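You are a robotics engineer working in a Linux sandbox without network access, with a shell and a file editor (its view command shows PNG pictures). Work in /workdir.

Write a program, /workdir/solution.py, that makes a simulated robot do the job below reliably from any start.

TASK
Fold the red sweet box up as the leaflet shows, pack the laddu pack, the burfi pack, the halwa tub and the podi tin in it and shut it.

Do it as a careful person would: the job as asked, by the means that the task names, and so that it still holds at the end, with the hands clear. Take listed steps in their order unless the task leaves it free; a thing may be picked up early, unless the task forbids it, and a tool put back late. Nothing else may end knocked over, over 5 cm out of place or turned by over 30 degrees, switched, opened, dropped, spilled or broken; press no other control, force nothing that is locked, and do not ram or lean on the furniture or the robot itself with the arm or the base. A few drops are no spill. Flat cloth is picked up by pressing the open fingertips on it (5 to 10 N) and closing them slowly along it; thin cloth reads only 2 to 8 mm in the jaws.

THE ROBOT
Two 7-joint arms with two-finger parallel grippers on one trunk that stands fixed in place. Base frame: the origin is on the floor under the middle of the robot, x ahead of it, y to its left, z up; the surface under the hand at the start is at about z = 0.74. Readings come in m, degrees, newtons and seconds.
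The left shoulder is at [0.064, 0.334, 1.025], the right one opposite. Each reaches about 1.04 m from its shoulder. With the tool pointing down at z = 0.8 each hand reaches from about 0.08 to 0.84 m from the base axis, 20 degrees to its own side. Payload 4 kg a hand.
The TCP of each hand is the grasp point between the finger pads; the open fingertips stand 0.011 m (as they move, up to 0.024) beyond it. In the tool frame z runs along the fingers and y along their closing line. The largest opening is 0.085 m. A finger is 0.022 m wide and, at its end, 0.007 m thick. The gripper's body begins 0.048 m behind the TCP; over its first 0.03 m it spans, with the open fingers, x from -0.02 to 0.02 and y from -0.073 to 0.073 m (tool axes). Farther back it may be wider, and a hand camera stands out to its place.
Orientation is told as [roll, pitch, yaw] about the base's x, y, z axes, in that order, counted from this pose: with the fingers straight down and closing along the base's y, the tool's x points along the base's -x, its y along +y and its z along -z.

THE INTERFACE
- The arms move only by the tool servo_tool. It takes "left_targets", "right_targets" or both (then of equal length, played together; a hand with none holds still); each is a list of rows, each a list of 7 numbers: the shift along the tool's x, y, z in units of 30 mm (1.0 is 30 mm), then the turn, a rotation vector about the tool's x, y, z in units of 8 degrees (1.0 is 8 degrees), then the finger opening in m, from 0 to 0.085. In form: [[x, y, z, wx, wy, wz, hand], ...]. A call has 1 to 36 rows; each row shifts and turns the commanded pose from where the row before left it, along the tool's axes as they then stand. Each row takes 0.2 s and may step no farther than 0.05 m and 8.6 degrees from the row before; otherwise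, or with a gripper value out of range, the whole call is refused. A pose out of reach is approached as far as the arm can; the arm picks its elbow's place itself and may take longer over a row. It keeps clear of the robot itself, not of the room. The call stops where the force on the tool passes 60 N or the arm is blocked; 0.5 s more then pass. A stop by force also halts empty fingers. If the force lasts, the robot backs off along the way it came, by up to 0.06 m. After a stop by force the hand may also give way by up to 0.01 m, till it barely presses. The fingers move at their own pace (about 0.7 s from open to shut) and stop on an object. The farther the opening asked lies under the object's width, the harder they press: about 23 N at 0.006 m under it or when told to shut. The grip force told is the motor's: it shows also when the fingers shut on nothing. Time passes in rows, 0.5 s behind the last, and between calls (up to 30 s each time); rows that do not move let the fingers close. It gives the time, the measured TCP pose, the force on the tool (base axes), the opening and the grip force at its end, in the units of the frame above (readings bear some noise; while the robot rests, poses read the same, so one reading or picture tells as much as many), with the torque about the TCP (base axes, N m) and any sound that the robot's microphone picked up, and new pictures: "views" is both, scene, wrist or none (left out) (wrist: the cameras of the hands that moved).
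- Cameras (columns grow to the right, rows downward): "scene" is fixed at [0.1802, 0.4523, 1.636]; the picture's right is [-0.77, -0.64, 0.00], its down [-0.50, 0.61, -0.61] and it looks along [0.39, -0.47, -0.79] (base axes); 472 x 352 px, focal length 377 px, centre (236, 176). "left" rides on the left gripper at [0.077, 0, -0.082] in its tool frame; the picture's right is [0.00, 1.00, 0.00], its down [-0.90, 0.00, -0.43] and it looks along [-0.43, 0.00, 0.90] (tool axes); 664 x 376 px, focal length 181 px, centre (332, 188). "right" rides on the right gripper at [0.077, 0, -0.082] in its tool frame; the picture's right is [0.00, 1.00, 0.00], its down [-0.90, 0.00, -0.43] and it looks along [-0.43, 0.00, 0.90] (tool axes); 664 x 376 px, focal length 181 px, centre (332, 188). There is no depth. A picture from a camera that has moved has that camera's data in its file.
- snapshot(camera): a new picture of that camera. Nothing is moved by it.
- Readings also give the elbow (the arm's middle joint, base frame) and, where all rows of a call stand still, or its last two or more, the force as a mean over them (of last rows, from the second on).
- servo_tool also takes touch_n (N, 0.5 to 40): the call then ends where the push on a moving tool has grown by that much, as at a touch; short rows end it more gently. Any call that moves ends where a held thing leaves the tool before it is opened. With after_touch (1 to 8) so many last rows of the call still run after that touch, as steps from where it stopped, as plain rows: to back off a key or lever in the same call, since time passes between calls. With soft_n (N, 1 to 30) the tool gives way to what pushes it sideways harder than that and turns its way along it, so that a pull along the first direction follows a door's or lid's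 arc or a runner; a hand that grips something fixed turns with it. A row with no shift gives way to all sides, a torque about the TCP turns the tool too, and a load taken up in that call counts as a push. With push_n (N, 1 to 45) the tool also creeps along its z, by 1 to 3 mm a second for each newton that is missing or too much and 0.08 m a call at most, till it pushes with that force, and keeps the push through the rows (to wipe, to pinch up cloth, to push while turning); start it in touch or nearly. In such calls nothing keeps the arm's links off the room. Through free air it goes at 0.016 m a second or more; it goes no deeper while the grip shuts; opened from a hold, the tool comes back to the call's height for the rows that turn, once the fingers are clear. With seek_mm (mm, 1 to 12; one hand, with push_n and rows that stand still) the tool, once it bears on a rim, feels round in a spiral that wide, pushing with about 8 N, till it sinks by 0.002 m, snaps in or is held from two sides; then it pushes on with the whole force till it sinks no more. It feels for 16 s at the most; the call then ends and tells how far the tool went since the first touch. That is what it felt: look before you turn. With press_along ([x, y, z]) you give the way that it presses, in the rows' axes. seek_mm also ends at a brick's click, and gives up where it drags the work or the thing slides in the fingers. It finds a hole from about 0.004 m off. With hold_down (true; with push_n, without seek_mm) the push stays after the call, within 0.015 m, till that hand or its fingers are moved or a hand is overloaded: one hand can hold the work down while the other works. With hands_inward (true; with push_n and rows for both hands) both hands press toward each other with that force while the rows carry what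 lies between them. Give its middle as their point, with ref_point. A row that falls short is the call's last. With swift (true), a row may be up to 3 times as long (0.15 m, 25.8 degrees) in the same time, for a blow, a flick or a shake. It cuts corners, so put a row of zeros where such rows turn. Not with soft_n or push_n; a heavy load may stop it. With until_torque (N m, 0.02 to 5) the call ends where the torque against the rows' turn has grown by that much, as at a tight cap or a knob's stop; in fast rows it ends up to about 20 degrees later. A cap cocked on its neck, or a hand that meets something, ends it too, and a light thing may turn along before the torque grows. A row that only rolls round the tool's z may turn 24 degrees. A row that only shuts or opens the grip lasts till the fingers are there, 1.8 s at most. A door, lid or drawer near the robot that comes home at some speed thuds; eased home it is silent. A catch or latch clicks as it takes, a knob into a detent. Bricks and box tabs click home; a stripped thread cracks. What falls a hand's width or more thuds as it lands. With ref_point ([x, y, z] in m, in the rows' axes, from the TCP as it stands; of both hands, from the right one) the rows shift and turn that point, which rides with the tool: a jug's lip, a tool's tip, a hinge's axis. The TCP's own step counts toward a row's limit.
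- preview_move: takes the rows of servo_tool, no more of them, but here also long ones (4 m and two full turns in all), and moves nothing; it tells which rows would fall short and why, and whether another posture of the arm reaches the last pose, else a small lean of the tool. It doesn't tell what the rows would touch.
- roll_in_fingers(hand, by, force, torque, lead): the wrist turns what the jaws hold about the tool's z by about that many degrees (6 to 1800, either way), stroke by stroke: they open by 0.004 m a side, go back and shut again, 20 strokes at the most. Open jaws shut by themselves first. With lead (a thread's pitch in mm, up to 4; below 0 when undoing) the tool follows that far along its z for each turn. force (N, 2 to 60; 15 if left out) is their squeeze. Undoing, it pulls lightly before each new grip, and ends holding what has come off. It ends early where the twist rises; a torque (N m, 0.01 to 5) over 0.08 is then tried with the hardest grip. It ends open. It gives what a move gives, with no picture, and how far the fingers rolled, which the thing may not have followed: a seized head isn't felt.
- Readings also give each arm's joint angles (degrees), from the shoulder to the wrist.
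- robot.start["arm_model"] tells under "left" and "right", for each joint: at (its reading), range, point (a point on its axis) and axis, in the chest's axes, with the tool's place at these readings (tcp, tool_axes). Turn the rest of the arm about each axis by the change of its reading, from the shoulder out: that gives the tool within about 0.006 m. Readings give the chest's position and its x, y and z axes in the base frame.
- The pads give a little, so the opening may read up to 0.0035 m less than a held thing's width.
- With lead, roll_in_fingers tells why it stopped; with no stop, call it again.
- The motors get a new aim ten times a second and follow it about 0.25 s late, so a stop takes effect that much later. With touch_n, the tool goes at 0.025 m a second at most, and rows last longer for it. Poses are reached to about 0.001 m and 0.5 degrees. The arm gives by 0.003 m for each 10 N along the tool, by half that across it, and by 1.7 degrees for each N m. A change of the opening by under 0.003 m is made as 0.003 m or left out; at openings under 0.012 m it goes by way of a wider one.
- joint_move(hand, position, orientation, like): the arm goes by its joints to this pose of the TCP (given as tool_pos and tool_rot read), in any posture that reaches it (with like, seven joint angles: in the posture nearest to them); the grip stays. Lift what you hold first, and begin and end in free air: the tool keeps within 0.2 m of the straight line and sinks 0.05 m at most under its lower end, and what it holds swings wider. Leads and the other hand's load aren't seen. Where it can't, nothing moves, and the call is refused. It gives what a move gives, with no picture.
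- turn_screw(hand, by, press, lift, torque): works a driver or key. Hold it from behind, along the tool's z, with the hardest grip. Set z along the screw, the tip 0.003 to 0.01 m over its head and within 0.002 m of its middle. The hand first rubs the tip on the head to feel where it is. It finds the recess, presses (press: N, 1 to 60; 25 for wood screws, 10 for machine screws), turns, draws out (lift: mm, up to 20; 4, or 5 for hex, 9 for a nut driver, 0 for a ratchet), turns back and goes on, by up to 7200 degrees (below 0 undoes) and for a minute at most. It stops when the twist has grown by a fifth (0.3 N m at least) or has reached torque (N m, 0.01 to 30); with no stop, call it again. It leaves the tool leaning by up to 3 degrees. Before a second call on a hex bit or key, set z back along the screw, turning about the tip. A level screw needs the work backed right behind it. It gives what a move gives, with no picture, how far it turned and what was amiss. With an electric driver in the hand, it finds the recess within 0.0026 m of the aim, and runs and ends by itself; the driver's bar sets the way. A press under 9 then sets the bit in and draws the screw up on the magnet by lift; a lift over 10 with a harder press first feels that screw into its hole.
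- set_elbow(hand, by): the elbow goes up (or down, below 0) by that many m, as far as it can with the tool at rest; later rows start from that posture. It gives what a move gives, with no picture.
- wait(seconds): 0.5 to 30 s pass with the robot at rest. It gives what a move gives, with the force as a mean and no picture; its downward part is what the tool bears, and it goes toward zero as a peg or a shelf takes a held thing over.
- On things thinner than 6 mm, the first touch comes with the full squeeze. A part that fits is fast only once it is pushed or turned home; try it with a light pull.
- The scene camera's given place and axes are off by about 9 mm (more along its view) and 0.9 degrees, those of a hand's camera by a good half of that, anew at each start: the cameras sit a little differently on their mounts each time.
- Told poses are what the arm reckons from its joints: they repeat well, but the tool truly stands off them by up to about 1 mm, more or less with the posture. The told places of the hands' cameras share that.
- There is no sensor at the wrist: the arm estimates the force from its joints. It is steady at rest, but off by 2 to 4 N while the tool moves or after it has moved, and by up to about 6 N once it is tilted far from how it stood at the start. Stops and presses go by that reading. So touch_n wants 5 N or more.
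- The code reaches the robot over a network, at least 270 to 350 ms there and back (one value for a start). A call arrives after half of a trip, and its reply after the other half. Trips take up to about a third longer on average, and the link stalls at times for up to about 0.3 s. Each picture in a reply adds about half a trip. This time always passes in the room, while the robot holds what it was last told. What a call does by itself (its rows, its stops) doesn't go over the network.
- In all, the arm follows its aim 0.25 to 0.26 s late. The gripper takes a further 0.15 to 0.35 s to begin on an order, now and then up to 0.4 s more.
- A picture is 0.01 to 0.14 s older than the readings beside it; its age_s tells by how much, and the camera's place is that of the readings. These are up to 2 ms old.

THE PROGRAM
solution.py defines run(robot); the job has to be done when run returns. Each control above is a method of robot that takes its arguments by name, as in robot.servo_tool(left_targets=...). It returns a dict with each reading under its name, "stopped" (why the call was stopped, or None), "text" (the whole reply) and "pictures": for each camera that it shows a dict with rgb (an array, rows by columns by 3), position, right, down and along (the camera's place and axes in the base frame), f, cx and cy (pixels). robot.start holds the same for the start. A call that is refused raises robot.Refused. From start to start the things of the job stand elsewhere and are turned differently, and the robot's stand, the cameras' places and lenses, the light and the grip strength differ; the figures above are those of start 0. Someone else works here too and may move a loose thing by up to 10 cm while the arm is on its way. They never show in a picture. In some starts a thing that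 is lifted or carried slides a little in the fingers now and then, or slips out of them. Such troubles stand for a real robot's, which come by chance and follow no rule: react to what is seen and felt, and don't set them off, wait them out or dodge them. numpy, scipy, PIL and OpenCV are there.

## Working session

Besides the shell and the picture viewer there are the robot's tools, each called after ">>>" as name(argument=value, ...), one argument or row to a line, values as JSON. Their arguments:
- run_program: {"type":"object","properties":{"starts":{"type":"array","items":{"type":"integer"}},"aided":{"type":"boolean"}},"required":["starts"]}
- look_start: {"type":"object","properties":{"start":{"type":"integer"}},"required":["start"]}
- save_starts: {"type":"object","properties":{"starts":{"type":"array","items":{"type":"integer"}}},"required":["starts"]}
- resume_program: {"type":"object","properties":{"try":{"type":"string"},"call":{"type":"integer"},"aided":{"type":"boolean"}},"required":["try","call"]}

Start 0 reads:
clock: 0.0
left_tool_pos: [0.3766, -0.0004, 1.0041]
left_tool_rot: [0.0, 0.0, 0.0]
left_ft_force: [0.0, 0.0, 0.0]
left_ft_torque: [0.0, 0.0, 0.0]
left_opening: 0.0852
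left_finger_force: 0.1
left_joint angles: [41.0, 22.6, -7.4, 86.1, 3.0, 71.4, 131.1]
left_elbow: [0.1849, 0.228, 1.4128]
right_tool_pos: [0.4797, -0.5315, 1.0344]
right_tool_rot: [0.0, 0.0, 0.1]
right_ft_force: [0.0, 0.0, 0.0]
right_ft_torque: [0.0, 0.0, 0.0]
right_opening: 0.0852
right_finger_force: 0.0
right_joint angles: [-1.4, 24.4, 37.6, 81.8, -14.9, 78.8, -140.5]
right_elbow: [0.2371, -0.3409, 1.406]
chest position: [-0.0, -0.0001, 1.0248]
chest axes: [[1.0, 0.0004, 0.0], [-0.0004, 1.0, 0.0], [0.0, 0.0, 1.0]]
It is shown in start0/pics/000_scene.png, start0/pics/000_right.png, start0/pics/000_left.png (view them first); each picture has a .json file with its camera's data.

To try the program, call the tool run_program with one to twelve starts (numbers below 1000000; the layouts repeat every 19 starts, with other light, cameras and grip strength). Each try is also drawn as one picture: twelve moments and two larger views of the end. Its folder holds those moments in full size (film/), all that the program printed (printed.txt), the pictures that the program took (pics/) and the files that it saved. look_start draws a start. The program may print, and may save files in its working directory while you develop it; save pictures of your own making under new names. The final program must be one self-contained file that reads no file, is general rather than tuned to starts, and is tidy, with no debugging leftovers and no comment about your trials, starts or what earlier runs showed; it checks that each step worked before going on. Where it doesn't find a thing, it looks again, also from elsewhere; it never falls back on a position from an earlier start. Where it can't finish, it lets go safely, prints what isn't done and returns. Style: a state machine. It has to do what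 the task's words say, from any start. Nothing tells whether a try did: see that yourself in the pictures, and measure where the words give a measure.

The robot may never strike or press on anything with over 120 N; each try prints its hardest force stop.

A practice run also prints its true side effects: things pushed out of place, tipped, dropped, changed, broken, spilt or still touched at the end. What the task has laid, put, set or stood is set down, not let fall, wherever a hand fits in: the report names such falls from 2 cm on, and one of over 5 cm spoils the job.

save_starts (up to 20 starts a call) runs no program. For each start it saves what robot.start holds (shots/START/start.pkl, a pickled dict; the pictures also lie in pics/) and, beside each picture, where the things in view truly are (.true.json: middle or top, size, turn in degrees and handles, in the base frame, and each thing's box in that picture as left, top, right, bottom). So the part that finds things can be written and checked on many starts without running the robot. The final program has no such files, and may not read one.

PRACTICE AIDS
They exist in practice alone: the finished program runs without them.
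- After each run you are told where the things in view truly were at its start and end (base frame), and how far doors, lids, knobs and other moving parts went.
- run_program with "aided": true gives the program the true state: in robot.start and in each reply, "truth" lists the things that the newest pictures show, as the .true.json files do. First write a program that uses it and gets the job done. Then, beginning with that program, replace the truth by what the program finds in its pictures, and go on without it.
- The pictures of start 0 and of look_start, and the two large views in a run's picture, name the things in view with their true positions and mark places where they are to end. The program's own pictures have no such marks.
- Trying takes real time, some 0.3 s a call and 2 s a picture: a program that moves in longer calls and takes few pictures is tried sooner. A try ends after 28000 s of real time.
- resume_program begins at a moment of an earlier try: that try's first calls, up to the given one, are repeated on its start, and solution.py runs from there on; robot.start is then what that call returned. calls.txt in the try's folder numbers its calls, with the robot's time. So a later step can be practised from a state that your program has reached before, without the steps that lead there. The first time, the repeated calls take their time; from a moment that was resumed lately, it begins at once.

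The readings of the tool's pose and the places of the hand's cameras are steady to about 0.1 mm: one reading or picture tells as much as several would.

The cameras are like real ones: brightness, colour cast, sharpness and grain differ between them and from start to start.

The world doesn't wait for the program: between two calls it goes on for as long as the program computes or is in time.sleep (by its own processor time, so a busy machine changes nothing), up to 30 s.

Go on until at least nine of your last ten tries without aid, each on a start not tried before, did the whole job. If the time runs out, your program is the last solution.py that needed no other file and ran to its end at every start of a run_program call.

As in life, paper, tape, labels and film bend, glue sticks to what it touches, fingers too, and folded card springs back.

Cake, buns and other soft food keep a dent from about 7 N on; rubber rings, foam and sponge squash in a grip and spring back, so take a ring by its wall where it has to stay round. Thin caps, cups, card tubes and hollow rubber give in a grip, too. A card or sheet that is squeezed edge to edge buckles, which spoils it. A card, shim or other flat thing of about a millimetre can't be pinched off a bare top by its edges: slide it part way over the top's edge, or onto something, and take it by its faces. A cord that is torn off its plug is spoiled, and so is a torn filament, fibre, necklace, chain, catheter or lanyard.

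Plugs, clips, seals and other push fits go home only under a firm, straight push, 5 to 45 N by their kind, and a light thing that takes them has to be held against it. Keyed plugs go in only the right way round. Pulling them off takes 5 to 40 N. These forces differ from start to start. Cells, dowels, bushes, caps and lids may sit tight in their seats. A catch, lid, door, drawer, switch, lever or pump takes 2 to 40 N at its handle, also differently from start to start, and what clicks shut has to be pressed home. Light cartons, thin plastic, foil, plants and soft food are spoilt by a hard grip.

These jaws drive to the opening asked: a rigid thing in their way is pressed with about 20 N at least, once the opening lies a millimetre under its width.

```bash
cd /workdir && ls -laR . | head -50 && cat start0/pics/*.json
```

```text
.:
total 16
drwxr-xr-x  4 agent agent 4096 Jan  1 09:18 .
drwxr-xr-x 22 root  root  4096 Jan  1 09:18 ..
drwxr-xr-x  2 agent agent 4096 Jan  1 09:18 pics
drwxr-xr-x  3 agent agent 4096 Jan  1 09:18 start0

./pics:
total 8
drwxr-xr-x 2 agent agent 4096 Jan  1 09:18 .
drwxr-xr-x 4 agent agent 4096 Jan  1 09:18 ..

./start0:
total 12
drwxr-xr-x 3 agent agent 4096 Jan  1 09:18 .
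drwxr-xr-x 4 agent agent 4096 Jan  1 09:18 ..
drwxr-xr-x 2 agent agent 4096 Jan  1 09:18 pics

./start0/pics:
total 936
drwxr-xr-x 2 agent agent   4096 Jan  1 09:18 .
drwxr-xr-x 3 agent agent   4096 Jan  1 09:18 ..
-rw-r--r-- 1 agent agent    190 Jan  1  1970 000_left.json
-rw-r--r-- 1 agent agent 329615 Jan  1  1970 000_left.png
-rw-r--r-- 1 agent agent    190 Jan  1  1970 000_right.json
-rw-r--r-- 1 agent agent 335076 Jan  1  1970 000_right.png
-rw-r--r-- 1 agent agent    198 Jan  1  1970 000_scene.json
-rw-r--r-- 1 agent agent 267031 Jan  1  1970 000_scene.png
{"position": [0.2997, -0.0011, 1.0852], "right": [-0.0016, 1.0, -0.0], "down": [0.9028, 0.0015, 0.43], "along": [0.43, 0.0006, -0.9028], "f": 181.3, "cx": 332.0, "cy": 188.0, "age_s": 0.032}{"position": [0.4032, -0.5314, 1.1167], "right": [-0.0034, 1.0, -0.0], "down": [0.9028, 0.0031, 0.43], "along": [0.43, 0.0014, -0.9028], "f": 181.3, "cx": 332.0, "cy": 188.0, "age_s": 0.054}{"position": [0.1802, 0.4523, 1.636], "right": [-0.7717, -0.6359, 0.0], "down": [-0.5033, 0.6108, -0.6112], "along": [0.3887, -0.4717, -0.7915], "f": 377.1, "cx": 236.0, "cy": 176.0, "age_s": 0.101}
```

View /workdir/start0/pics/000_scene.png

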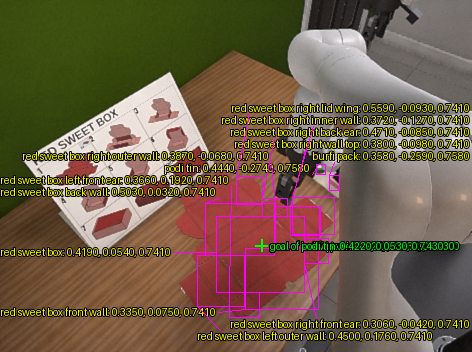

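View /workdir/start0/pics/000_right.png

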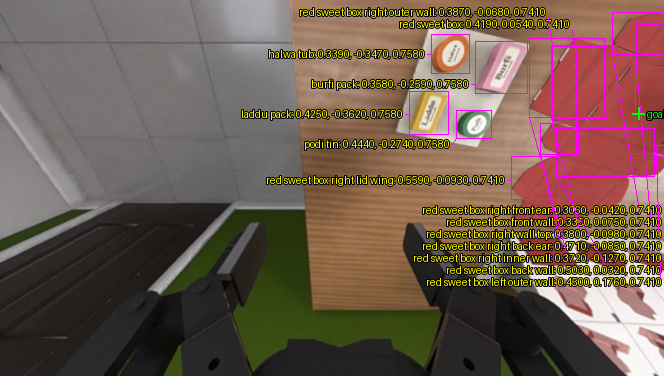

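View /workdir/start0/pics/000_left.png

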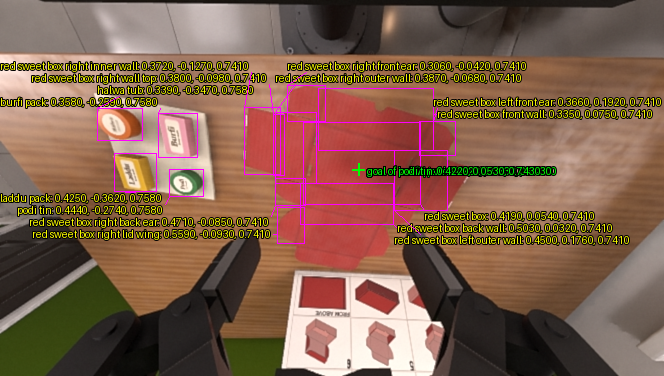

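>>> save_starts(
  starts=[0,1,2,3,4,5,6,7,8,9,10,11,12,13,14,15,16,17,18],
)

```text
shots/0: start.pkl, pics/000_scene.true.json, pics/000_right.true.json, pics/000_left.true.json
shots/1: start.pkl, pics/000_scene.true.json, pics/000_right.true.json, pics/000_left.true.json
shots/2: start.pkl, pics/000_scene.true.json, pics/000_right.true.json, pics/000_left.true.json
shots/3: start.pkl, pics/000_scene.true.json, pics/000_right.true.json, pics/000_left.true.json
shots/4: start.pkl, pics/000_scene.true.json, pics/000_right.true.json, pics/000_left.true.json
shots/5: start.pkl, pics/000_scene.true.json, pics/000_right.true.json, pics/000_left.true.json
shots/6: start.pkl, pics/000_scene.true.json, pics/000_right.true.json, pics/000_left.true.json
shots/7: start.pkl, pics/000_scene.true.json, pics/000_right.true.json, pics/000_left.true.json
shots/8: start.pkl, pics/000_scene.true.json, pics/000_right.true.json, pics/000_left.true.json
shots/9: start.pkl, pics/000_scene.true.json, pics/000_right.true.json, pics/000_left.true.json
shots/10: start.pkl, pics/000_scene.true.json, pics/000_right.true.json, pics/000_left.true.json
shots/11: start.pkl, pics/000_scene.true.json, pics/000_right.true.json, pics/000_left.true.json
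shots/12: start.pkl, pics/000_scene.true.json, pics/000_right.true.json, pics/000_left.true.json
shots/13: start.pkl, pics/000_scene.true.json, pics/000_right.true.json, pics/000_left.true.json
shots/14: start.pkl, pics/000_scene.true.json, pics/000_right.true.json, pics/000_left.true.json
shots/15: start.pkl, pics/000_scene.true.json, pics/000_right.true.json, pics/000_left.true.json
shots/16: start.pkl, pics/000_scene.true.json, pics/000_right.true.json, pics/000_left.true.json
shots/17: start.pkl, pics/000_scene.true.json, pics/000_right.true.json, pics/000_left.true.json
shots/18: start.pkl, pics/000_scene.true.json, pics/000_right.true.json, pics/000_left.true.json
```

```bash
cd /workdir && nproc && free -g && python3 -c "import sys, numpy, scipy, cv2, PIL; print(sys.version, numpy.__version__, scipy.__version__, cv2.__version__, PIL.__version__)"; pip list 2>/dev/null | head -50
```

```text
2
               total        used        free      shared  buff/cache   available
Mem:               3           0           3           0           0           3
Swap:              0           0           0
3.13.15 (main, Aug  5 2026, 12:25:43) [GCC 15.3.0] 2.3.5 1.16.1 4.12.0 12.3.0
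```

```bash
cd /workdir && ls shots/0 shots/0/pics && python3 -c "
import json
for c in ['left','scene']:
    d=json.load(open(f'shots/0/pics/000_{c}.true.json'))
    print(type(d))
    for x in (d if isinstance(d,list) else d.items()): print(x)
import pickle
s=pickle.load(open('shots/0/start.pkl','rb'))
for k,v in s.items():
    if k!='pictures': print(k, v)
"
```

```text
shots/0:
pics
start.pkl

shots/0/pics:
000_left.json
000_left.png
000_left.true.json
000_right.json
000_right.png
000_right.true.json
000_scene.json
000_scene.png
000_scene.true.json
<class 'dict'>
('time_s', 0.0)
('things', [{'name': 'red sweet box', 'centre': [0.419, 0.054, 0.741], 'size': [0.196, 0.118, 0.003], 'yaw': -104.0, 'tilt': 0, 'foot_top_z': [0.74, 0.743], 'box': [303, 122, 420, 204]}, {'name': 'laddu pack', 'centre': [0.425, -0.362, 0.758], 'size': [0.064, 0.04, 0.02], 'yaw': 170.0, 'tilt': 0, 'foot_top_z': [0.748, 0.768], 'box': [114, 153, 156, 191]}, {'name': 'red sweet box inside', 'top': [0.422, 0.053, 0.743], 'size': [0.152, 0.091], 'yaw': -104.0}, {'name': 'burfi pack', 'centre': [0.358, -0.259, 0.758], 'size': [0.064, 0.04, 0.02], 'yaw': 170.0, 'tilt': 0, 'foot_top_z': [0.748, 0.768], 'box': [158, 113, 197, 157]}, {'name': 'halwa tub', 'centre': [0.339, -0.347, 0.758], 'size': [0.048, 0.048, 0.021], 'yaw': 170.0, 'tilt': 0, 'foot_top_z': [0.748, 0.769], 'box': [97, 108, 142, 140]}, {'name': 'podi tin', 'centre': [0.444, -0.274, 0.758], 'size': [0.048, 0.048, 0.021], 'yaw': 170.0, 'tilt': 0, 'foot_top_z': [0.748, 0.769], 'box': [169, 169, 203, 196]}, {'name': 'red sweet box right outer wall', 'centre': [0.387, -0.068, 0.741], 'moves': 'turns', 'axis': [-0.97, 0.25, 0.0], 'pivot': [0.394, -0.041, 0.741], 'now': -0.0, 'shut_open': [90.0, 0.0], 'box': [275, 112, 316, 183]}, {'name': 'red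 sweet box right front ear', 'centre': [0.306, -0.042, 0.741], 'handles': [[0.305, -0.063, 0.741]], 'moves': 'turns', 'axis': [-0.97, 0.25, 0.0], 'pivot': [0.31, -0.016, 0.741], 'now': -0.0, 'shut_open': [90.0, 0.0], 'box': [287, 85, 325, 121]}, {'name': 'red sweet box front wall', 'centre': [0.335, 0.075, 0.741], 'moves': 'turns', 'axis': [0.25, 0.97, 0.0], 'pivot': [0.361, 0.068, 0.741], 'now': 0.0, 'shut_open': [90.0, 0.0], 'box': [318, 88, 433, 150]}, {'name': 'red sweet box right wall top', 'centre': [0.38, -0.098, 0.741], 'moves': 'turns', 'axis': [-0.97, 0.25, 0.0], 'pivot': [0.38, -0.095, 0.741], 'now': 0.0, 'shut_open': [90.0, 0.0], 'box': [273, 114, 284, 175]}, {'name': 'red sweet box right back ear', 'centre': [0.471, -0.085, 0.741], 'handles': [[0.462, -0.104, 0.741]], 'moves': 'turns', 'axis': [-0.97, 0.25, 0.0], 'pivot': [0.479, -0.06, 0.741], 'now': 0.0, 'shut_open': [90.0, 0.0], 'box': [275, 178, 305, 205]}, {'name': 'red sweet box right inner wall', 'centre': [0.372, -0.127, 0.741], 'handles': [[0.367, -0.146, 0.741]], 'moves': 'turns', 'axis': [-0.97, 0.25, 0.0], 'pivot': [0.379, -0.101, 0.741], 'now': 0.0, 'shut_open': [90.0, 0.0], 'box': [244, 107, 280, 174]}, {'name': 'red sweet box back wall', 'centre': [0.503, 0.032, 0.741], 'moves': 'turns', 'axis': [-0.25, -0.97, 0.0], 'pivot': [0.476, 0.039, 0.741], 'now': -0.0, 'shut_open': [90.0, 0.0], 'box': [300, 183, 393, 224]}, {'name': 'red sweet box left outer wall', 'centre': [0.45, 0.176, 0.741], 'moves': 'turns', 'axis': [0.97, -0.25, 0.0], 'pivot': [0.443, 0.149, 0.741], 'now': -0.0, 'shut_open': [90.0, 0.0], 'box': [394, 150, 447, 210]}, {'name': 'red sweet box left front ear', 'centre': [0.366, 0.192, 0.741], 'handles': [[0.375, 0.211, 0.741]], 'moves': 'turns', 'axis': [0.97, -0.25, 0.0], 'pivot':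 [0.358, 0.167, 0.741], 'now': -0.0, 'shut_open': [90.0, 0.0], 'box': [419, 121, 455, 155]}, {'name': 'red sweet box right lid wing', 'centre': [0.559, -0.093, 0.741], 'handles': [[0.567, -0.114, 0.741]], 'moves': 'turns', 'axis': [-0.97, 0.25, 0.0], 'pivot': [0.561, -0.073, 0.741], 'now': 0.0, 'shut_open': [90.0, 0.0], 'box': [277, 207, 304, 243]}])
<class 'dict'>
('time_s', 0.0)
('things', [{'name': 'red sweet box', 'centre': [0.419, 0.054, 0.741], 'size': [0.196, 0.118, 0.003], 'yaw': -104.0, 'tilt': 0, 'foot_top_z': [0.74, 0.743], 'box': [216, 216, 304, 292]}, {'name': 'laddu pack', 'centre': [0.425, -0.362, 0.758], 'size': [0.064, 0.04, 0.02], 'yaw': 170.0, 'tilt': 0, 'foot_top_z': [0.748, 0.768]}, {'name': 'red sweet box inside', 'top': [0.422, 0.053, 0.743], 'size': [0.152, 0.091], 'yaw': -104.0}, {'name': 'burfi pack', 'centre': [0.358, -0.259, 0.758], 'size': [0.064, 0.04, 0.02], 'yaw': 170.0, 'tilt': 0, 'foot_top_z': [0.748, 0.768], 'box': [329, 175, 339, 190]}, {'name': 'halwa tub', 'centre': [0.339, -0.347, 0.758], 'size': [0.048, 0.048, 0.021], 'yaw': 170.0, 'tilt': 0, 'foot_top_z': [0.748, 0.769]}, {'name': 'podi tin', 'centre': [0.444, -0.274, 0.758], 'size': [0.048, 0.048, 0.021], 'yaw': 170.0, 'tilt': 0, 'foot_top_z': [0.748, 0.769], 'box': [316, 164, 325, 174]}, {'name': 'red sweet box right outer wall', 'centre': [0.387, -0.068, 0.741], 'moves': 'turns', 'axis': [-0.97, 0.25, 0.0], 'pivot': [0.394, -0.041, 0.741], 'now': -0.0, 'shut_open': [90.0, 0.0], 'box': [275, 206, 319, 247]}, {'name': 'red sweet box right front ear', 'centre': [0.306, -0.042, 0.741], 'handles': [[0.305, -0.063, 0.741]], 'moves': 'turns', 'axis': [-0.97, 0.25, 0.0], 'pivot': [0.31, -0.016, 0.741], 'now': -0.0, 'shut_open': [90.0, 0.0], 'box': [304, 238, 328, 263]}, {'name': 'red sweet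 box front wall', 'centre': [0.335, 0.075, 0.741], 'moves': 'turns', 'axis': [0.25, 0.97, 0.0], 'pivot': [0.361, 0.068, 0.741], 'now': 0.0, 'shut_open': [90.0, 0.0], 'box': [245, 248, 318, 309]}, {'name': 'red sweet box right wall top', 'centre': [0.38, -0.098, 0.741], 'moves': 'turns', 'axis': [-0.97, 0.25, 0.0], 'pivot': [0.38, -0.095, 0.741], 'now': 0.0, 'shut_open': [90.0, 0.0], 'box': [290, 206, 320, 235]}, {'name': 'red sweet box right back ear', 'centre': [0.471, -0.085, 0.741], 'handles': [[0.462, -0.104, 0.741]], 'moves': 'turns', 'axis': [-0.97, 0.25, 0.0], 'pivot': [0.479, -0.06, 0.741], 'now': 0.0, 'shut_open': [90.0, 0.0], 'box': [262, 198, 287, 216]}, {'name': 'red sweet box right inner wall', 'centre': [0.372, -0.127, 0.741], 'handles': [[0.367, -0.146, 0.741]], 'moves': 'turns', 'axis': [-0.97, 0.25, 0.0], 'pivot': [0.379, -0.101, 0.741], 'now': 0.0, 'shut_open': [90.0, 0.0], 'box': [292, 197, 334, 234]}, {'name': 'red sweet box back wall', 'centre': [0.503, 0.032, 0.741], 'moves': 'turns', 'axis': [-0.25, -0.97, 0.0], 'pivot': [0.476, 0.039, 0.741], 'now': -0.0, 'shut_open': [90.0, 0.0], 'box': [205, 203, 274, 255]}, {'name': 'red sweet box left outer wall', 'centre': [0.45, 0.176, 0.741], 'moves': 'turns', 'axis': [0.97, -0.25, 0.0], 'pivot': [0.443, 0.149, 0.741], 'now': -0.0, 'shut_open': [90.0, 0.0], 'box': [197, 255, 244, 306]}, {'name': 'red sweet box left front ear', 'centre': [0.366, 0.192, 0.741], 'handles': [[0.375, 0.211, 0.741]], 'moves': 'turns', 'axis': [0.97, -0.25, 0.0], 'pivot': [0.358, 0.167, 0.741], 'now': -0.0, 'shut_open': [90.0, 0.0], 'box': [229, 292, 259, 317]}, {'name': 'red sweet box right lid wing', 'centre': [0.559, -0.093, 0.741], 'handles': [[0.567, -0.114, 0.741]], 'moves': 'turns', 'axis': [-0.97, 0.25, 0.0], 'pivot': [0.561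, -0.073, 0.741], 'now': 0.0, 'shut_open': [90.0, 0.0], 'box': [236, 176, 262, 204]}])
stopped None
text clock: 0.0
left_tool_pos: [0.3766, -0.0004, 1.0041]
left_tool_rot: [0.0, 0.0, 0.0]
left_ft_force: [0.0, 0.0, 0.0]
left_ft_torque: [0.0, 0.0, 0.0]
left_opening: 0.0852
left_finger_force: 0.1
left_joint angles: [41.0, 22.6, -7.4, 86.1, 3.0, 71.4, 131.1]
left_elbow: [0.1849, 0.228, 1.4128]
right_tool_pos: [0.4797, -0.5315, 1.0344]
right_tool_rot: [0.0, 0.0, 0.1]
right_ft_force: [0.0, 0.0, 0.0]
right_ft_torque: [0.0, 0.0, 0.0]
right_opening: 0.0852
right_finger_force: 0.0
right_joint angles: [-1.4, 24.4, 37.6, 81.8, -14.9, 78.8, -140.5]
right_elbow: [0.2371, -0.3409, 1.406]
chest position: [-0.0, -0.0001, 1.0248]
chest axes: [[1.0, 0.0004, 0.0], [-0.0004, 1.0, 0.0], [0.0, 0.0, 1.0]]
clock 0.0
left_tool_pos [0.3766, -0.0004, 1.0041]
left_tool_rot [0.0, 0.0, 0.0]
left_ft_force [0.0, 0.0, 0.0]
left_ft_torque [0.0, 0.0, 0.0]
left_opening 0.0852
left_finger_force 0.1
left_joint angles [41.0, 22.6, -7.4, 86.1, 3.0, 71.4, 131.1]
left_elbow [0.1849, 0.228, 1.4128]
right_tool_pos [0.4797, -0.5315, 1.0344]
right_tool_rot [0.0, 0.0, 0.1]
right_ft_force [0.0, 0.0, 0.0]
right_ft_torque [0.0, 0.0, 0.0]
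right_opening 0.0852
right_finger_force 0.0
right_joint angles [-1.4, 24.4, 37.6, 81.8, -14.9, 78.8, -140.5]
right_elbow [0.2371, -0.3409, 1.406]
chest position [-0.0, -0.0001, 1.0248]
chest axes [[1.0, 0.0004, 0.0], [-0.0004, 1.0, 0.0], [0.0, 0.0, 1.0]]
arm_model {'left': {'at': [41.05, 22.65, -7.4, 86.14, 3.01, 71.38, 131.14], 'range': [[-175.0, 175.0], [-126.0, 126.0], [-175.0, 175.0], [2.0, 145.0], [-175.0, 175.0], [-117.0, 117.0], [-175.0, 175.0]], 'point': [[0.06, 0.33, -0.1284], [0.0635, 0.3341, 0.0], [0.1288, 0.2857, 0.1942], [0.1852, 0.2282, 0.3886], [0.3105, 0.0752, 0.3225], [0.3764, -0.0005, 0.2887], [0.3764, -0.0006, 0.1212]], 'axis': [[0.0, 0.0, -1.0], [0.6567, 0.7541, 0.0], [0.2904, -0.2529, 0.9229], [0.7408, 0.6699, -0.0496], [0.6238, -0.7135, -0.3189], [0.7529, 0.6582, 0.0002], [0.0003, -0.0001, -1.0]], 'slides': [False, False, False, False, False, False, False], 'tcp': [0.3764, -0.0007, -0.0208], 'tool_axes': [[-1.0, -0.0003, -0.0003], [-0.0003, 1.0, -0.0001], [0.0003, -0.0001, -1.0]]}, 'right': {'at': [-1.44, 24.41, 37.57, 81.75, -14.89, 78.82, -140.49], 'range': [[-175.0, 175.0], [-126.0, 126.0], [-175.0, 175.0], [2.0, 145.0], [-175.0, 175.0], [-117.0, 117.0], [-175.0, 175.0]], 'point': [[0.06, -0.33, -0.1284], [0.0599, -0.3354, 0.0], [0.1466, -0.3439, 0.1916], [0.2372, -0.3412, 0.3816], [0.3989, -0.466, 0.3396], [0.4793, -0.5318, 0.3191], [0.4795, -0.5317, 0.1517]], 'axis': [[0.0, 0.0, 1.0], [0.0251, 0.9997, 0.0], [-0.4131, 0.0104, -0.9106], [0.575, 0.7784, -0.2519], [-0.7582, 0.6226, 0.1935], [0.6347, 0.7728, 0.0002], [-0.0004, 0.0001, 1.0]], 'slides': [False, False, False, False, False, False, False], 'tcp': [0.4795, -0.5317, 0.0096], 'tool_axes': [[-1.0, -0.002, -0.0004], [-0.002, 1.0, -0.0001], [0.0004, -0.0001, -1.0]]}}
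```

View /workdir/shots/0/pics/000_left.png

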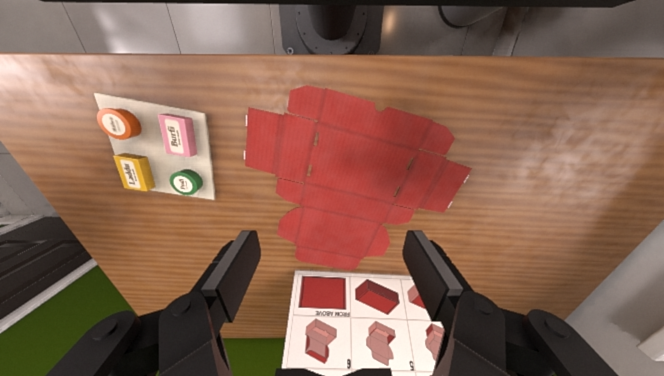

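View /workdir/shots/0/pics/000_scene.png

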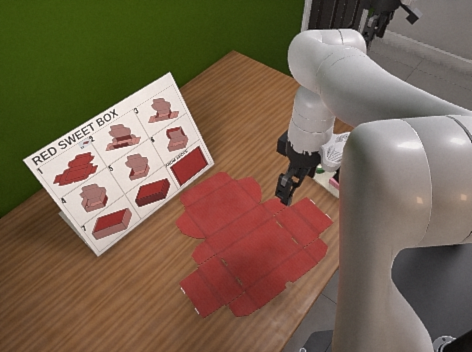

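```bash
cd /workdir && mkdir -p work && python3 -c "
import json
for s in range(19):
    th={}
    for c in ['left','scene','right']:
        d=json.load(open(f'shots/{s}/pics/000_{c}.true.json'))
        for x in d['things']: th[x['name']]=x
    import pickle
    st=pickle.load(open(f'shots/{s}/start.pkl','rb'))
    print(s, st['left_tool_pos'], st['left_tool_rot'], st['right_tool_pos'], st['right_tool_rot'], st['chest position'], st['chest axes'][0])
    for n,x in th.items():
        if 'moves' not in x: print('   ',n, x.get('centre',x.get('top')), x['size'], x.get('yaw'))
"
python3 -c "
from PIL import Image
ims=[Image.open(f'/workdir/shots/{s}/pics/000_scene.png') for s in range(19)]
W,H=ims[0].size
M=Image.new('RGB',(W*4,H*5))
for i,im in enumerate(ims): M.paste(im,((i%4)*W,(i//4)*H))
M.save('/workdir/work/scenes.png')
ims=[Image.open(f'/workdir/shots/{s}/pics/000_left.png') for s in range(19)]
W,H=ims[0].size
M=Image.new('RGB',(W*3,H*7))
for i,im in enumerate(ims): M.paste(im,((i%3)*W,(i//3)*H))
M.save('/workdir/work/lefts.png')
"
```

```text
0 [0.3766, -0.0004, 1.0041] [0.0, 0.0, 0.0] [0.4797, -0.5315, 1.0344] [0.0, 0.0, 0.1] [-0.0, -0.0001, 1.0248] [1.0, 0.0004, 0.0]
    red sweet box [0.419, 0.054, 0.741] [0.196, 0.118, 0.003] -104.0
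    laddu pack [0.425, -0.362, 0.758] [0.064, 0.04, 0.02] 170.0
    red sweet box inside [0.422, 0.053, 0.743] [0.152, 0.091] -104.0
    burfi pack [0.358, -0.259, 0.758] [0.064, 0.04, 0.02] 170.0
    halwa tub [0.339, -0.347, 0.758] [0.048, 0.048, 0.021] 170.0
    podi tin [0.444, -0.274, 0.758] [0.048, 0.048, 0.021] 170.0
1 [0.5134, 0.177, 0.9886] [0.0, 0.0, 0.0] [0.5355, -0.256, 0.9771] [0.0, 0.0, 0.0] [0.0002, -0.0001, 1.025] [1.0, 0.0, 0.0]
    red sweet box [0.418, 0.241, 0.741] [0.196, 0.118, 0.003] -160.0
    laddu pack [0.491, -0.247, 0.758] [0.064, 0.04, 0.02] 113.0
    red sweet box inside [0.419, 0.237, 0.743] [0.152, 0.091] -160.0
    burfi pack [0.542, -0.135, 0.758] [0.064, 0.04, 0.02] 113.0
    halwa tub [0.458, -0.167, 0.758] [0.048, 0.048, 0.021] 113.0
    podi tin [0.575, -0.215, 0.758] [0.048, 0.048, 0.021] 113.0
    draining board [0.516, -0.191, 0.744] [0.17, 0.17, 0.008] 113.0
2 [0.3758, 0.0018, 1.0449] [-0.1, -0.1, 0.0] [0.4513, -0.4351, 1.0493] [0.0, 0.0, 0.1] [-0.0001, -0.0, 1.0248] [1.0, 0.0, 0.0]
    red sweet box [0.377, 0.075, 0.741] [0.196, 0.118, 0.003] -94.0
    laddu pack [0.416, -0.222, 0.758] [0.064, 0.04, 0.02] -52.0
    red sweet box inside [0.381, 0.075, 0.743] [0.152, 0.091] -94.0
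    burfi pack [0.397, -0.344, 0.758] [0.064, 0.04, 0.02] -52.0
    halwa tub [0.47, -0.29, 0.758] [0.048, 0.048, 0.021] -52.0
    podi tin [0.343, -0.275, 0.758] [0.048, 0.048, 0.021] -52.0
    draining board [0.406, -0.283, 0.744] [0.17, 0.17, 0.008] -52.0
3 [0.5114, 0.1849, 0.9978] [0.0, -0.1, 0.1] [0.4801, -0.2547, 1.054] [0.0, -0.1, 0.1] [-0.0, 0.0002, 1.0247] [1.0, 0.0004, 0.0]
    red sweet box [0.393, 0.126, 0.741] [0.196, 0.118, 0.003] -54.0
    laddu pack [0.379, -0.251, 0.758] [0.064, 0.04, 0.02] 134.0
    red sweet box inside [0.396, 0.129, 0.743] [0.152, 0.091] -54.0
    burfi pack [0.385, -0.128, 0.758] [0.064, 0.04, 0.02] 134.0
    halwa tub [0.319, -0.189, 0.758] [0.048, 0.048, 0.021] 134.0
    podi tin [0.446, -0.191, 0.758] [0.048, 0.048, 0.021] 134.0
4 [0.4828, 0.249, 1.0664] [0.0, 0.0, 0.0] [0.4884, -0.2399, 1.0377] [-0.1, -0.1, 0.0] [0.0001, 0.0001, 1.0247] [1.0, 0.0004, 0.0]
    red sweet box [0.417, 0.227, 0.741] [0.196, 0.118, 0.003] -71.0
    laddu pack [0.396, -0.13, 0.758] [0.064, 0.04, 0.02] 14.0
    red sweet box inside [0.42, 0.229, 0.743] [0.152, 0.091] -71.0
    burfi pack [0.499, -0.197, 0.758] [0.064, 0.04, 0.02] 14.0
    halwa tub [0.48, -0.109, 0.758] [0.048, 0.048, 0.021] 14.0
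    podi tin [0.415, -0.218, 0.758] [0.048, 0.048, 0.021] 14.0
    draining board [0.448, -0.164, 0.744] [0.17, 0.17, 0.008] 14.0
5 [0.5069, 0.1954, 1.0488] [0.0, 0.0, 0.0] [0.5162, -0.17, 1.0186] [0.0, 0.0, 0.0] [-0.0001, 0.0, 1.0247] [1.0, 0.0, 0.0]
    red sweet box [0.505, 0.222, 0.741] [0.196, 0.118, 0.003] -113.0
    laddu pack [0.573, -0.06, 0.758] [0.064, 0.04, 0.02] -12.0
    red sweet box inside [0.509, 0.221, 0.743] [0.152, 0.091] -113.0
    burfi pack [0.637, -0.165, 0.758] [0.064, 0.04, 0.02] -12.0
    halwa tub [0.659, -0.078, 0.758] [0.048, 0.048, 0.021] -12.0
    podi tin [0.552, -0.147, 0.758] [0.048, 0.048, 0.021] -12.0
    draining board [0.605, -0.112, 0.744] [0.17, 0.17, 0.008] -12.0
6 [0.5229, 0.1484, 1.0001] [0.0, 0.0, 0.0] [0.4881, -0.2402, 0.9941] [0.0, -0.1, 0.0] [0.0, 0.0001, 1.025] [1.0, 0.0004, 0.0]
    red sweet box [0.517, 0.152, 0.741] [0.196, 0.118, 0.003] 23.0
    laddu pack [0.582, -0.296, 0.758] [0.064, 0.04, 0.02] 135.0
    red sweet box inside [0.515, 0.156, 0.743] [0.152, 0.091] 23.0
    burfi pack [0.587, -0.173, 0.758] [0.064, 0.04, 0.02] 135.0
    halwa tub [0.52, -0.234, 0.758] [0.048, 0.048, 0.021] 135.0
    podi tin [0.648, -0.235, 0.758] [0.048, 0.048, 0.021] 135.0
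    draining board [0.584, -0.235, 0.744] [0.17, 0.17, 0.008] 135.0
7 [0.5138, 0.1785, 0.9816] [0.1, 0.0, 0.0] [0.5164, -0.1669, 0.9785] [0.1, 0.1, -0.1] [-0.0001, 0.0001, 1.0248] [1.0, 0.0004, 0.0]
    red sweet box [0.464, 0.24, 0.741] [0.196, 0.118, 0.003] -40.0
    laddu pack [0.477, -0.156, 0.758] [0.064, 0.04, 0.02] 40.0
    red sweet box inside [0.467, 0.243, 0.743] [0.152, 0.091] -40.0
    burfi pack [0.6, -0.171, 0.758] [0.064, 0.04, 0.02] 40.0
    halwa tub [0.544, -0.101, 0.758] [0.048, 0.048, 0.021] 40.0
    podi tin [0.533, -0.227, 0.758] [0.048, 0.048, 0.021] 40.0
    draining board [0.538, -0.164, 0.744] [0.17, 0.17, 0.008] 40.0
8 [0.5428, -0.0307, 1.0644] [0.0, 0.0, 0.1] [0.4971, -0.5255, 0.9838] [0.0, 0.0, 0.0] [-0.0001, -0.0, 1.0248] [1.0, 0.0004, 0.0]
    red sweet box [0.443, 0.01, 0.741] [0.196, 0.118, 0.003] -74.0
    laddu pack [0.416, -0.338, 0.758] [0.064, 0.04, 0.02] 70.0
    red sweet box inside [0.446, 0.011, 0.743] [0.152, 0.091] -74.0
    burfi pack [0.529, -0.29, 0.758] [0.064, 0.04, 0.02] 70.0
    halwa tub [0.446, -0.257, 0.758] [0.048, 0.048, 0.021] 70.0
    podi tin [0.5, -0.372, 0.758] [0.048, 0.048, 0.021] 70.0
    draining board [0.473, -0.314, 0.744] [0.17, 0.17, 0.008] 70.0
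9 [0.5058, 0.1995, 0.9787] [0.0, 0.0, 0.1] [0.4529, -0.2998, 1.0653] [0.0, 0.0, 0.1] [-0.0002, -0.0001, 1.0248] [1.0, 0.0004, 0.0]
    red sweet box [0.449, 0.178, 0.741] [0.196, 0.118, 0.003] -102.0
    laddu pack [0.35, -0.216, 0.758] [0.064, 0.04, 0.02] 48.0
    red sweet box inside [0.453, 0.177, 0.743] [0.152, 0.091] -102.0
    burfi pack [0.473, -0.214, 0.758] [0.064, 0.04, 0.02] 48.0
    halwa tub [0.408, -0.151, 0.758] [0.048, 0.048, 0.021] 48.0
    podi tin [0.414, -0.278, 0.758] [0.048, 0.048, 0.021] 48.0
10 [0.5106, 0.1861, 0.9952] [0.1, 0.0, 0.0] [0.5006, -0.211, 1.0515] [0.0, 0.0, 0.0] [0.0, 0.0, 1.0248] [1.0, 0.0004, 0.0]
    red sweet box [0.373, 0.191, 0.741] [0.196, 0.118, 0.003] -79.0
    laddu pack [0.475, -0.175, 0.758] [0.064, 0.04, 0.02] -133.0
    red sweet box inside [0.377, 0.192, 0.743] [0.152, 0.091] -79.0
    burfi pack [0.352, -0.174, 0.758] [0.064, 0.04, 0.02] -133.0
    halwa tub [0.415, -0.238, 0.758] [0.048, 0.048, 0.021] -133.0
    podi tin [0.411, -0.111, 0.758] [0.048, 0.048, 0.021] -133.0
    sweet box leaflet [0.751, 0.221, 0.873] [0.42, 0.193, 0.265] -80.0
11 [0.4927, 0.2295, 0.9951] [0.0, 0.0, 0.0] [0.5135, -0.1782, 0.9858] [0.0, 0.0, 0.0] [-0.0, 0.0001, 1.0248] [1.0, 0.0, 0.0]
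    red sweet box [0.343, 0.209, 0.741] [0.196, 0.118, 0.003] -92.0
    laddu pack [0.409, -0.184, 0.758] [0.064, 0.04, 0.02] 101.0
    red sweet box inside [0.347, 0.209, 0.743] [0.152, 0.091] -92.0
    burfi pack [0.481, -0.084, 0.758] [0.064, 0.04, 0.02] 101.0
    halwa tub [0.392, -0.099, 0.758] [0.048, 0.048, 0.021] 101.0
    podi tin [0.498, -0.169, 0.758] [0.048, 0.048, 0.021] 101.0
    draining board [0.445, -0.134, 0.744] [0.17, 0.17, 0.008] 101.0
12 [0.4655, 0.2803, 1.044] [0.1, -0.1, -0.2] [0.5056, -0.1996, 1.0493] [0.0, 0.0, 0.0] [0.0001, -0.0001, 1.0248] [1.0, 0.0, 0.0]
    red sweet box [0.425, 0.23, 0.741] [0.196, 0.118, 0.003] -90.0
    laddu pack [0.313, -0.153, 0.758] [0.064, 0.04, 0.02] 95.0
    red sweet box inside [0.429, 0.23, 0.743] [0.152, 0.091] -90.0
    burfi pack [0.396, -0.062, 0.758] [0.064, 0.04, 0.02] 95.0
    halwa tub [0.306, -0.067, 0.758] [0.048, 0.048, 0.021] 95.0
    podi tin [0.403, -0.149, 0.758] [0.048, 0.048, 0.021] 95.0
13 [0.5259, 0.1372, 1.032] [0.0, 0.0, 0.1] [0.4635, -0.2836, 1.0687] [0.0, 0.0, 0.0] [-0.0002, 0.0001, 1.0248] [1.0, 0.0004, 0.0]
    red sweet box [0.495, 0.112, 0.741] [0.196, 0.118, 0.003] -63.0
    laddu pack [0.57, -0.191, 0.758] [0.064, 0.04, 0.02] 33.0
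    red sweet box inside [0.499, 0.114, 0.743] [0.152, 0.091] -63.0
    burfi pack [0.689, -0.22, 0.758] [0.064, 0.04, 0.02] 33.0
    halwa tub [0.642, -0.143, 0.758] [0.048, 0.048, 0.021] 33.0
    podi tin [0.616, -0.268, 0.758] [0.048, 0.048, 0.021] 33.0
14 [0.475, 0.2644, 1.0579] [0.0, 0.0, 0.0] [0.5169, -0.1665, 1.0438] [0.1, -0.1, 0.1] [-0.0, -0.0002, 1.0248] [1.0, 0.0, 0.0]
    red sweet box [0.362, 0.194, 0.741] [0.196, 0.118, 0.003] -117.0
    laddu pack [0.352, -0.06, 0.758] [0.064, 0.04, 0.02] -75.0
    red sweet box inside [0.366, 0.192, 0.743] [0.152, 0.091] -117.0
    burfi pack [0.287, -0.165, 0.758] [0.064, 0.04, 0.02] -75.0
    halwa tub [0.375, -0.144, 0.758] [0.048, 0.048, 0.021] -75.0
    podi tin [0.264, -0.081, 0.758] [0.048, 0.048, 0.021] -75.0
    sweet box leaflet [0.738, 0.314, 0.873] [0.42, 0.193, 0.265] -75.0
15 [0.3758, -0.0041, 0.9973] [0.0, 0.0, 0.0] [0.5109, -0.569, 0.9873] [0.0, 0.0, 0.0] [0.0001, 0.0001, 1.0246] [1.0, 0.0, 0.0]
    red sweet box [0.354, 0.097, 0.741] [0.196, 0.118, 0.003] -103.0
    laddu pack [0.3, -0.333, 0.758] [0.064, 0.04, 0.02] 46.0
    red sweet box inside [0.358, 0.096, 0.743] [0.152, 0.091] -103.0
    burfi pack [0.423, -0.335, 0.758] [0.064, 0.04, 0.02] 46.0
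    halwa tub [0.36, -0.27, 0.758] [0.048, 0.048, 0.021] 46.0
    podi tin [0.363, -0.397, 0.758] [0.048, 0.048, 0.021] 46.0
16 [0.5307, 0.1174, 1.0193] [0.0, 0.0, 0.0] [0.4626, -0.2854, 1.0506] [0.0, 0.0, 0.0] [0.0001, 0.0001, 1.0248] [1.0, 0.0004, 0.0]
    red sweet box [0.524, 0.079, 0.741] [0.196, 0.118, 0.003] -122.0
    laddu pack [0.46, -0.266, 0.758] [0.064, 0.04, 0.02] 106.0
    red sweet box inside [0.527, 0.077, 0.743] [0.152, 0.091] -122.0
    burfi pack [0.524, -0.161, 0.758] [0.064, 0.04, 0.02] 106.0
    halwa tub [0.437, -0.182, 0.758] [0.048, 0.048, 0.021] 106.0
    podi tin [0.548, -0.245, 0.758] [0.048, 0.048, 0.021] 106.0
    draining board [0.492, -0.213, 0.744] [0.17, 0.17, 0.008] 106.0
17 [0.4897, 0.2355, 1.001] [0.0, 0.0, 0.0] [0.4443, -0.1159, 1.0788] [0.0, 0.0, 0.0] [0.0, -0.0001, 1.0248] [1.0, 0.0, 0.0]
    red sweet box [0.485, 0.288, 0.741] [0.196, 0.118, 0.003] -163.0
    laddu pack [0.382, -0.116, 0.758] [0.064, 0.04, 0.02] 42.0
    red sweet box inside [0.487, 0.284, 0.743] [0.152, 0.091] -163.0
    burfi pack [0.505, -0.127, 0.758] [0.064, 0.04, 0.02] 42.0
    halwa tub [0.447, -0.058, 0.758] [0.048, 0.048, 0.021] 42.0
    podi tin [0.44, -0.185, 0.758] [0.048, 0.048, 0.021] 42.0
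18 [0.47, 0.2714, 1.0137] [-0.1, 0.0, 0.0] [0.443, -0.1233, 1.0769] [0.0, 0.0, 0.0] [0.0, -0.0001, 1.0247] [1.0, 0.0, 0.0]
    red sweet box [0.334, 0.221, 0.741] [0.196, 0.118, 0.003] -81.0
    laddu pack [0.377, -0.075, 0.758] [0.064, 0.04, 0.02] -46.0
    red sweet box inside [0.338, 0.222, 0.743] [0.152, 0.091] -81.0
    burfi pack [0.37, -0.198, 0.758] [0.064, 0.04, 0.02] -46.0
    halwa tub [0.437, -0.138, 0.758] [0.048, 0.048, 0.021] -46.0
    podi tin [0.31, -0.136, 0.758] [0.048, 0.048, 0.021] -46.0
    draining board [0.373, -0.137, 0.744] [0.17, 0.17, 0.008] -46.0
```

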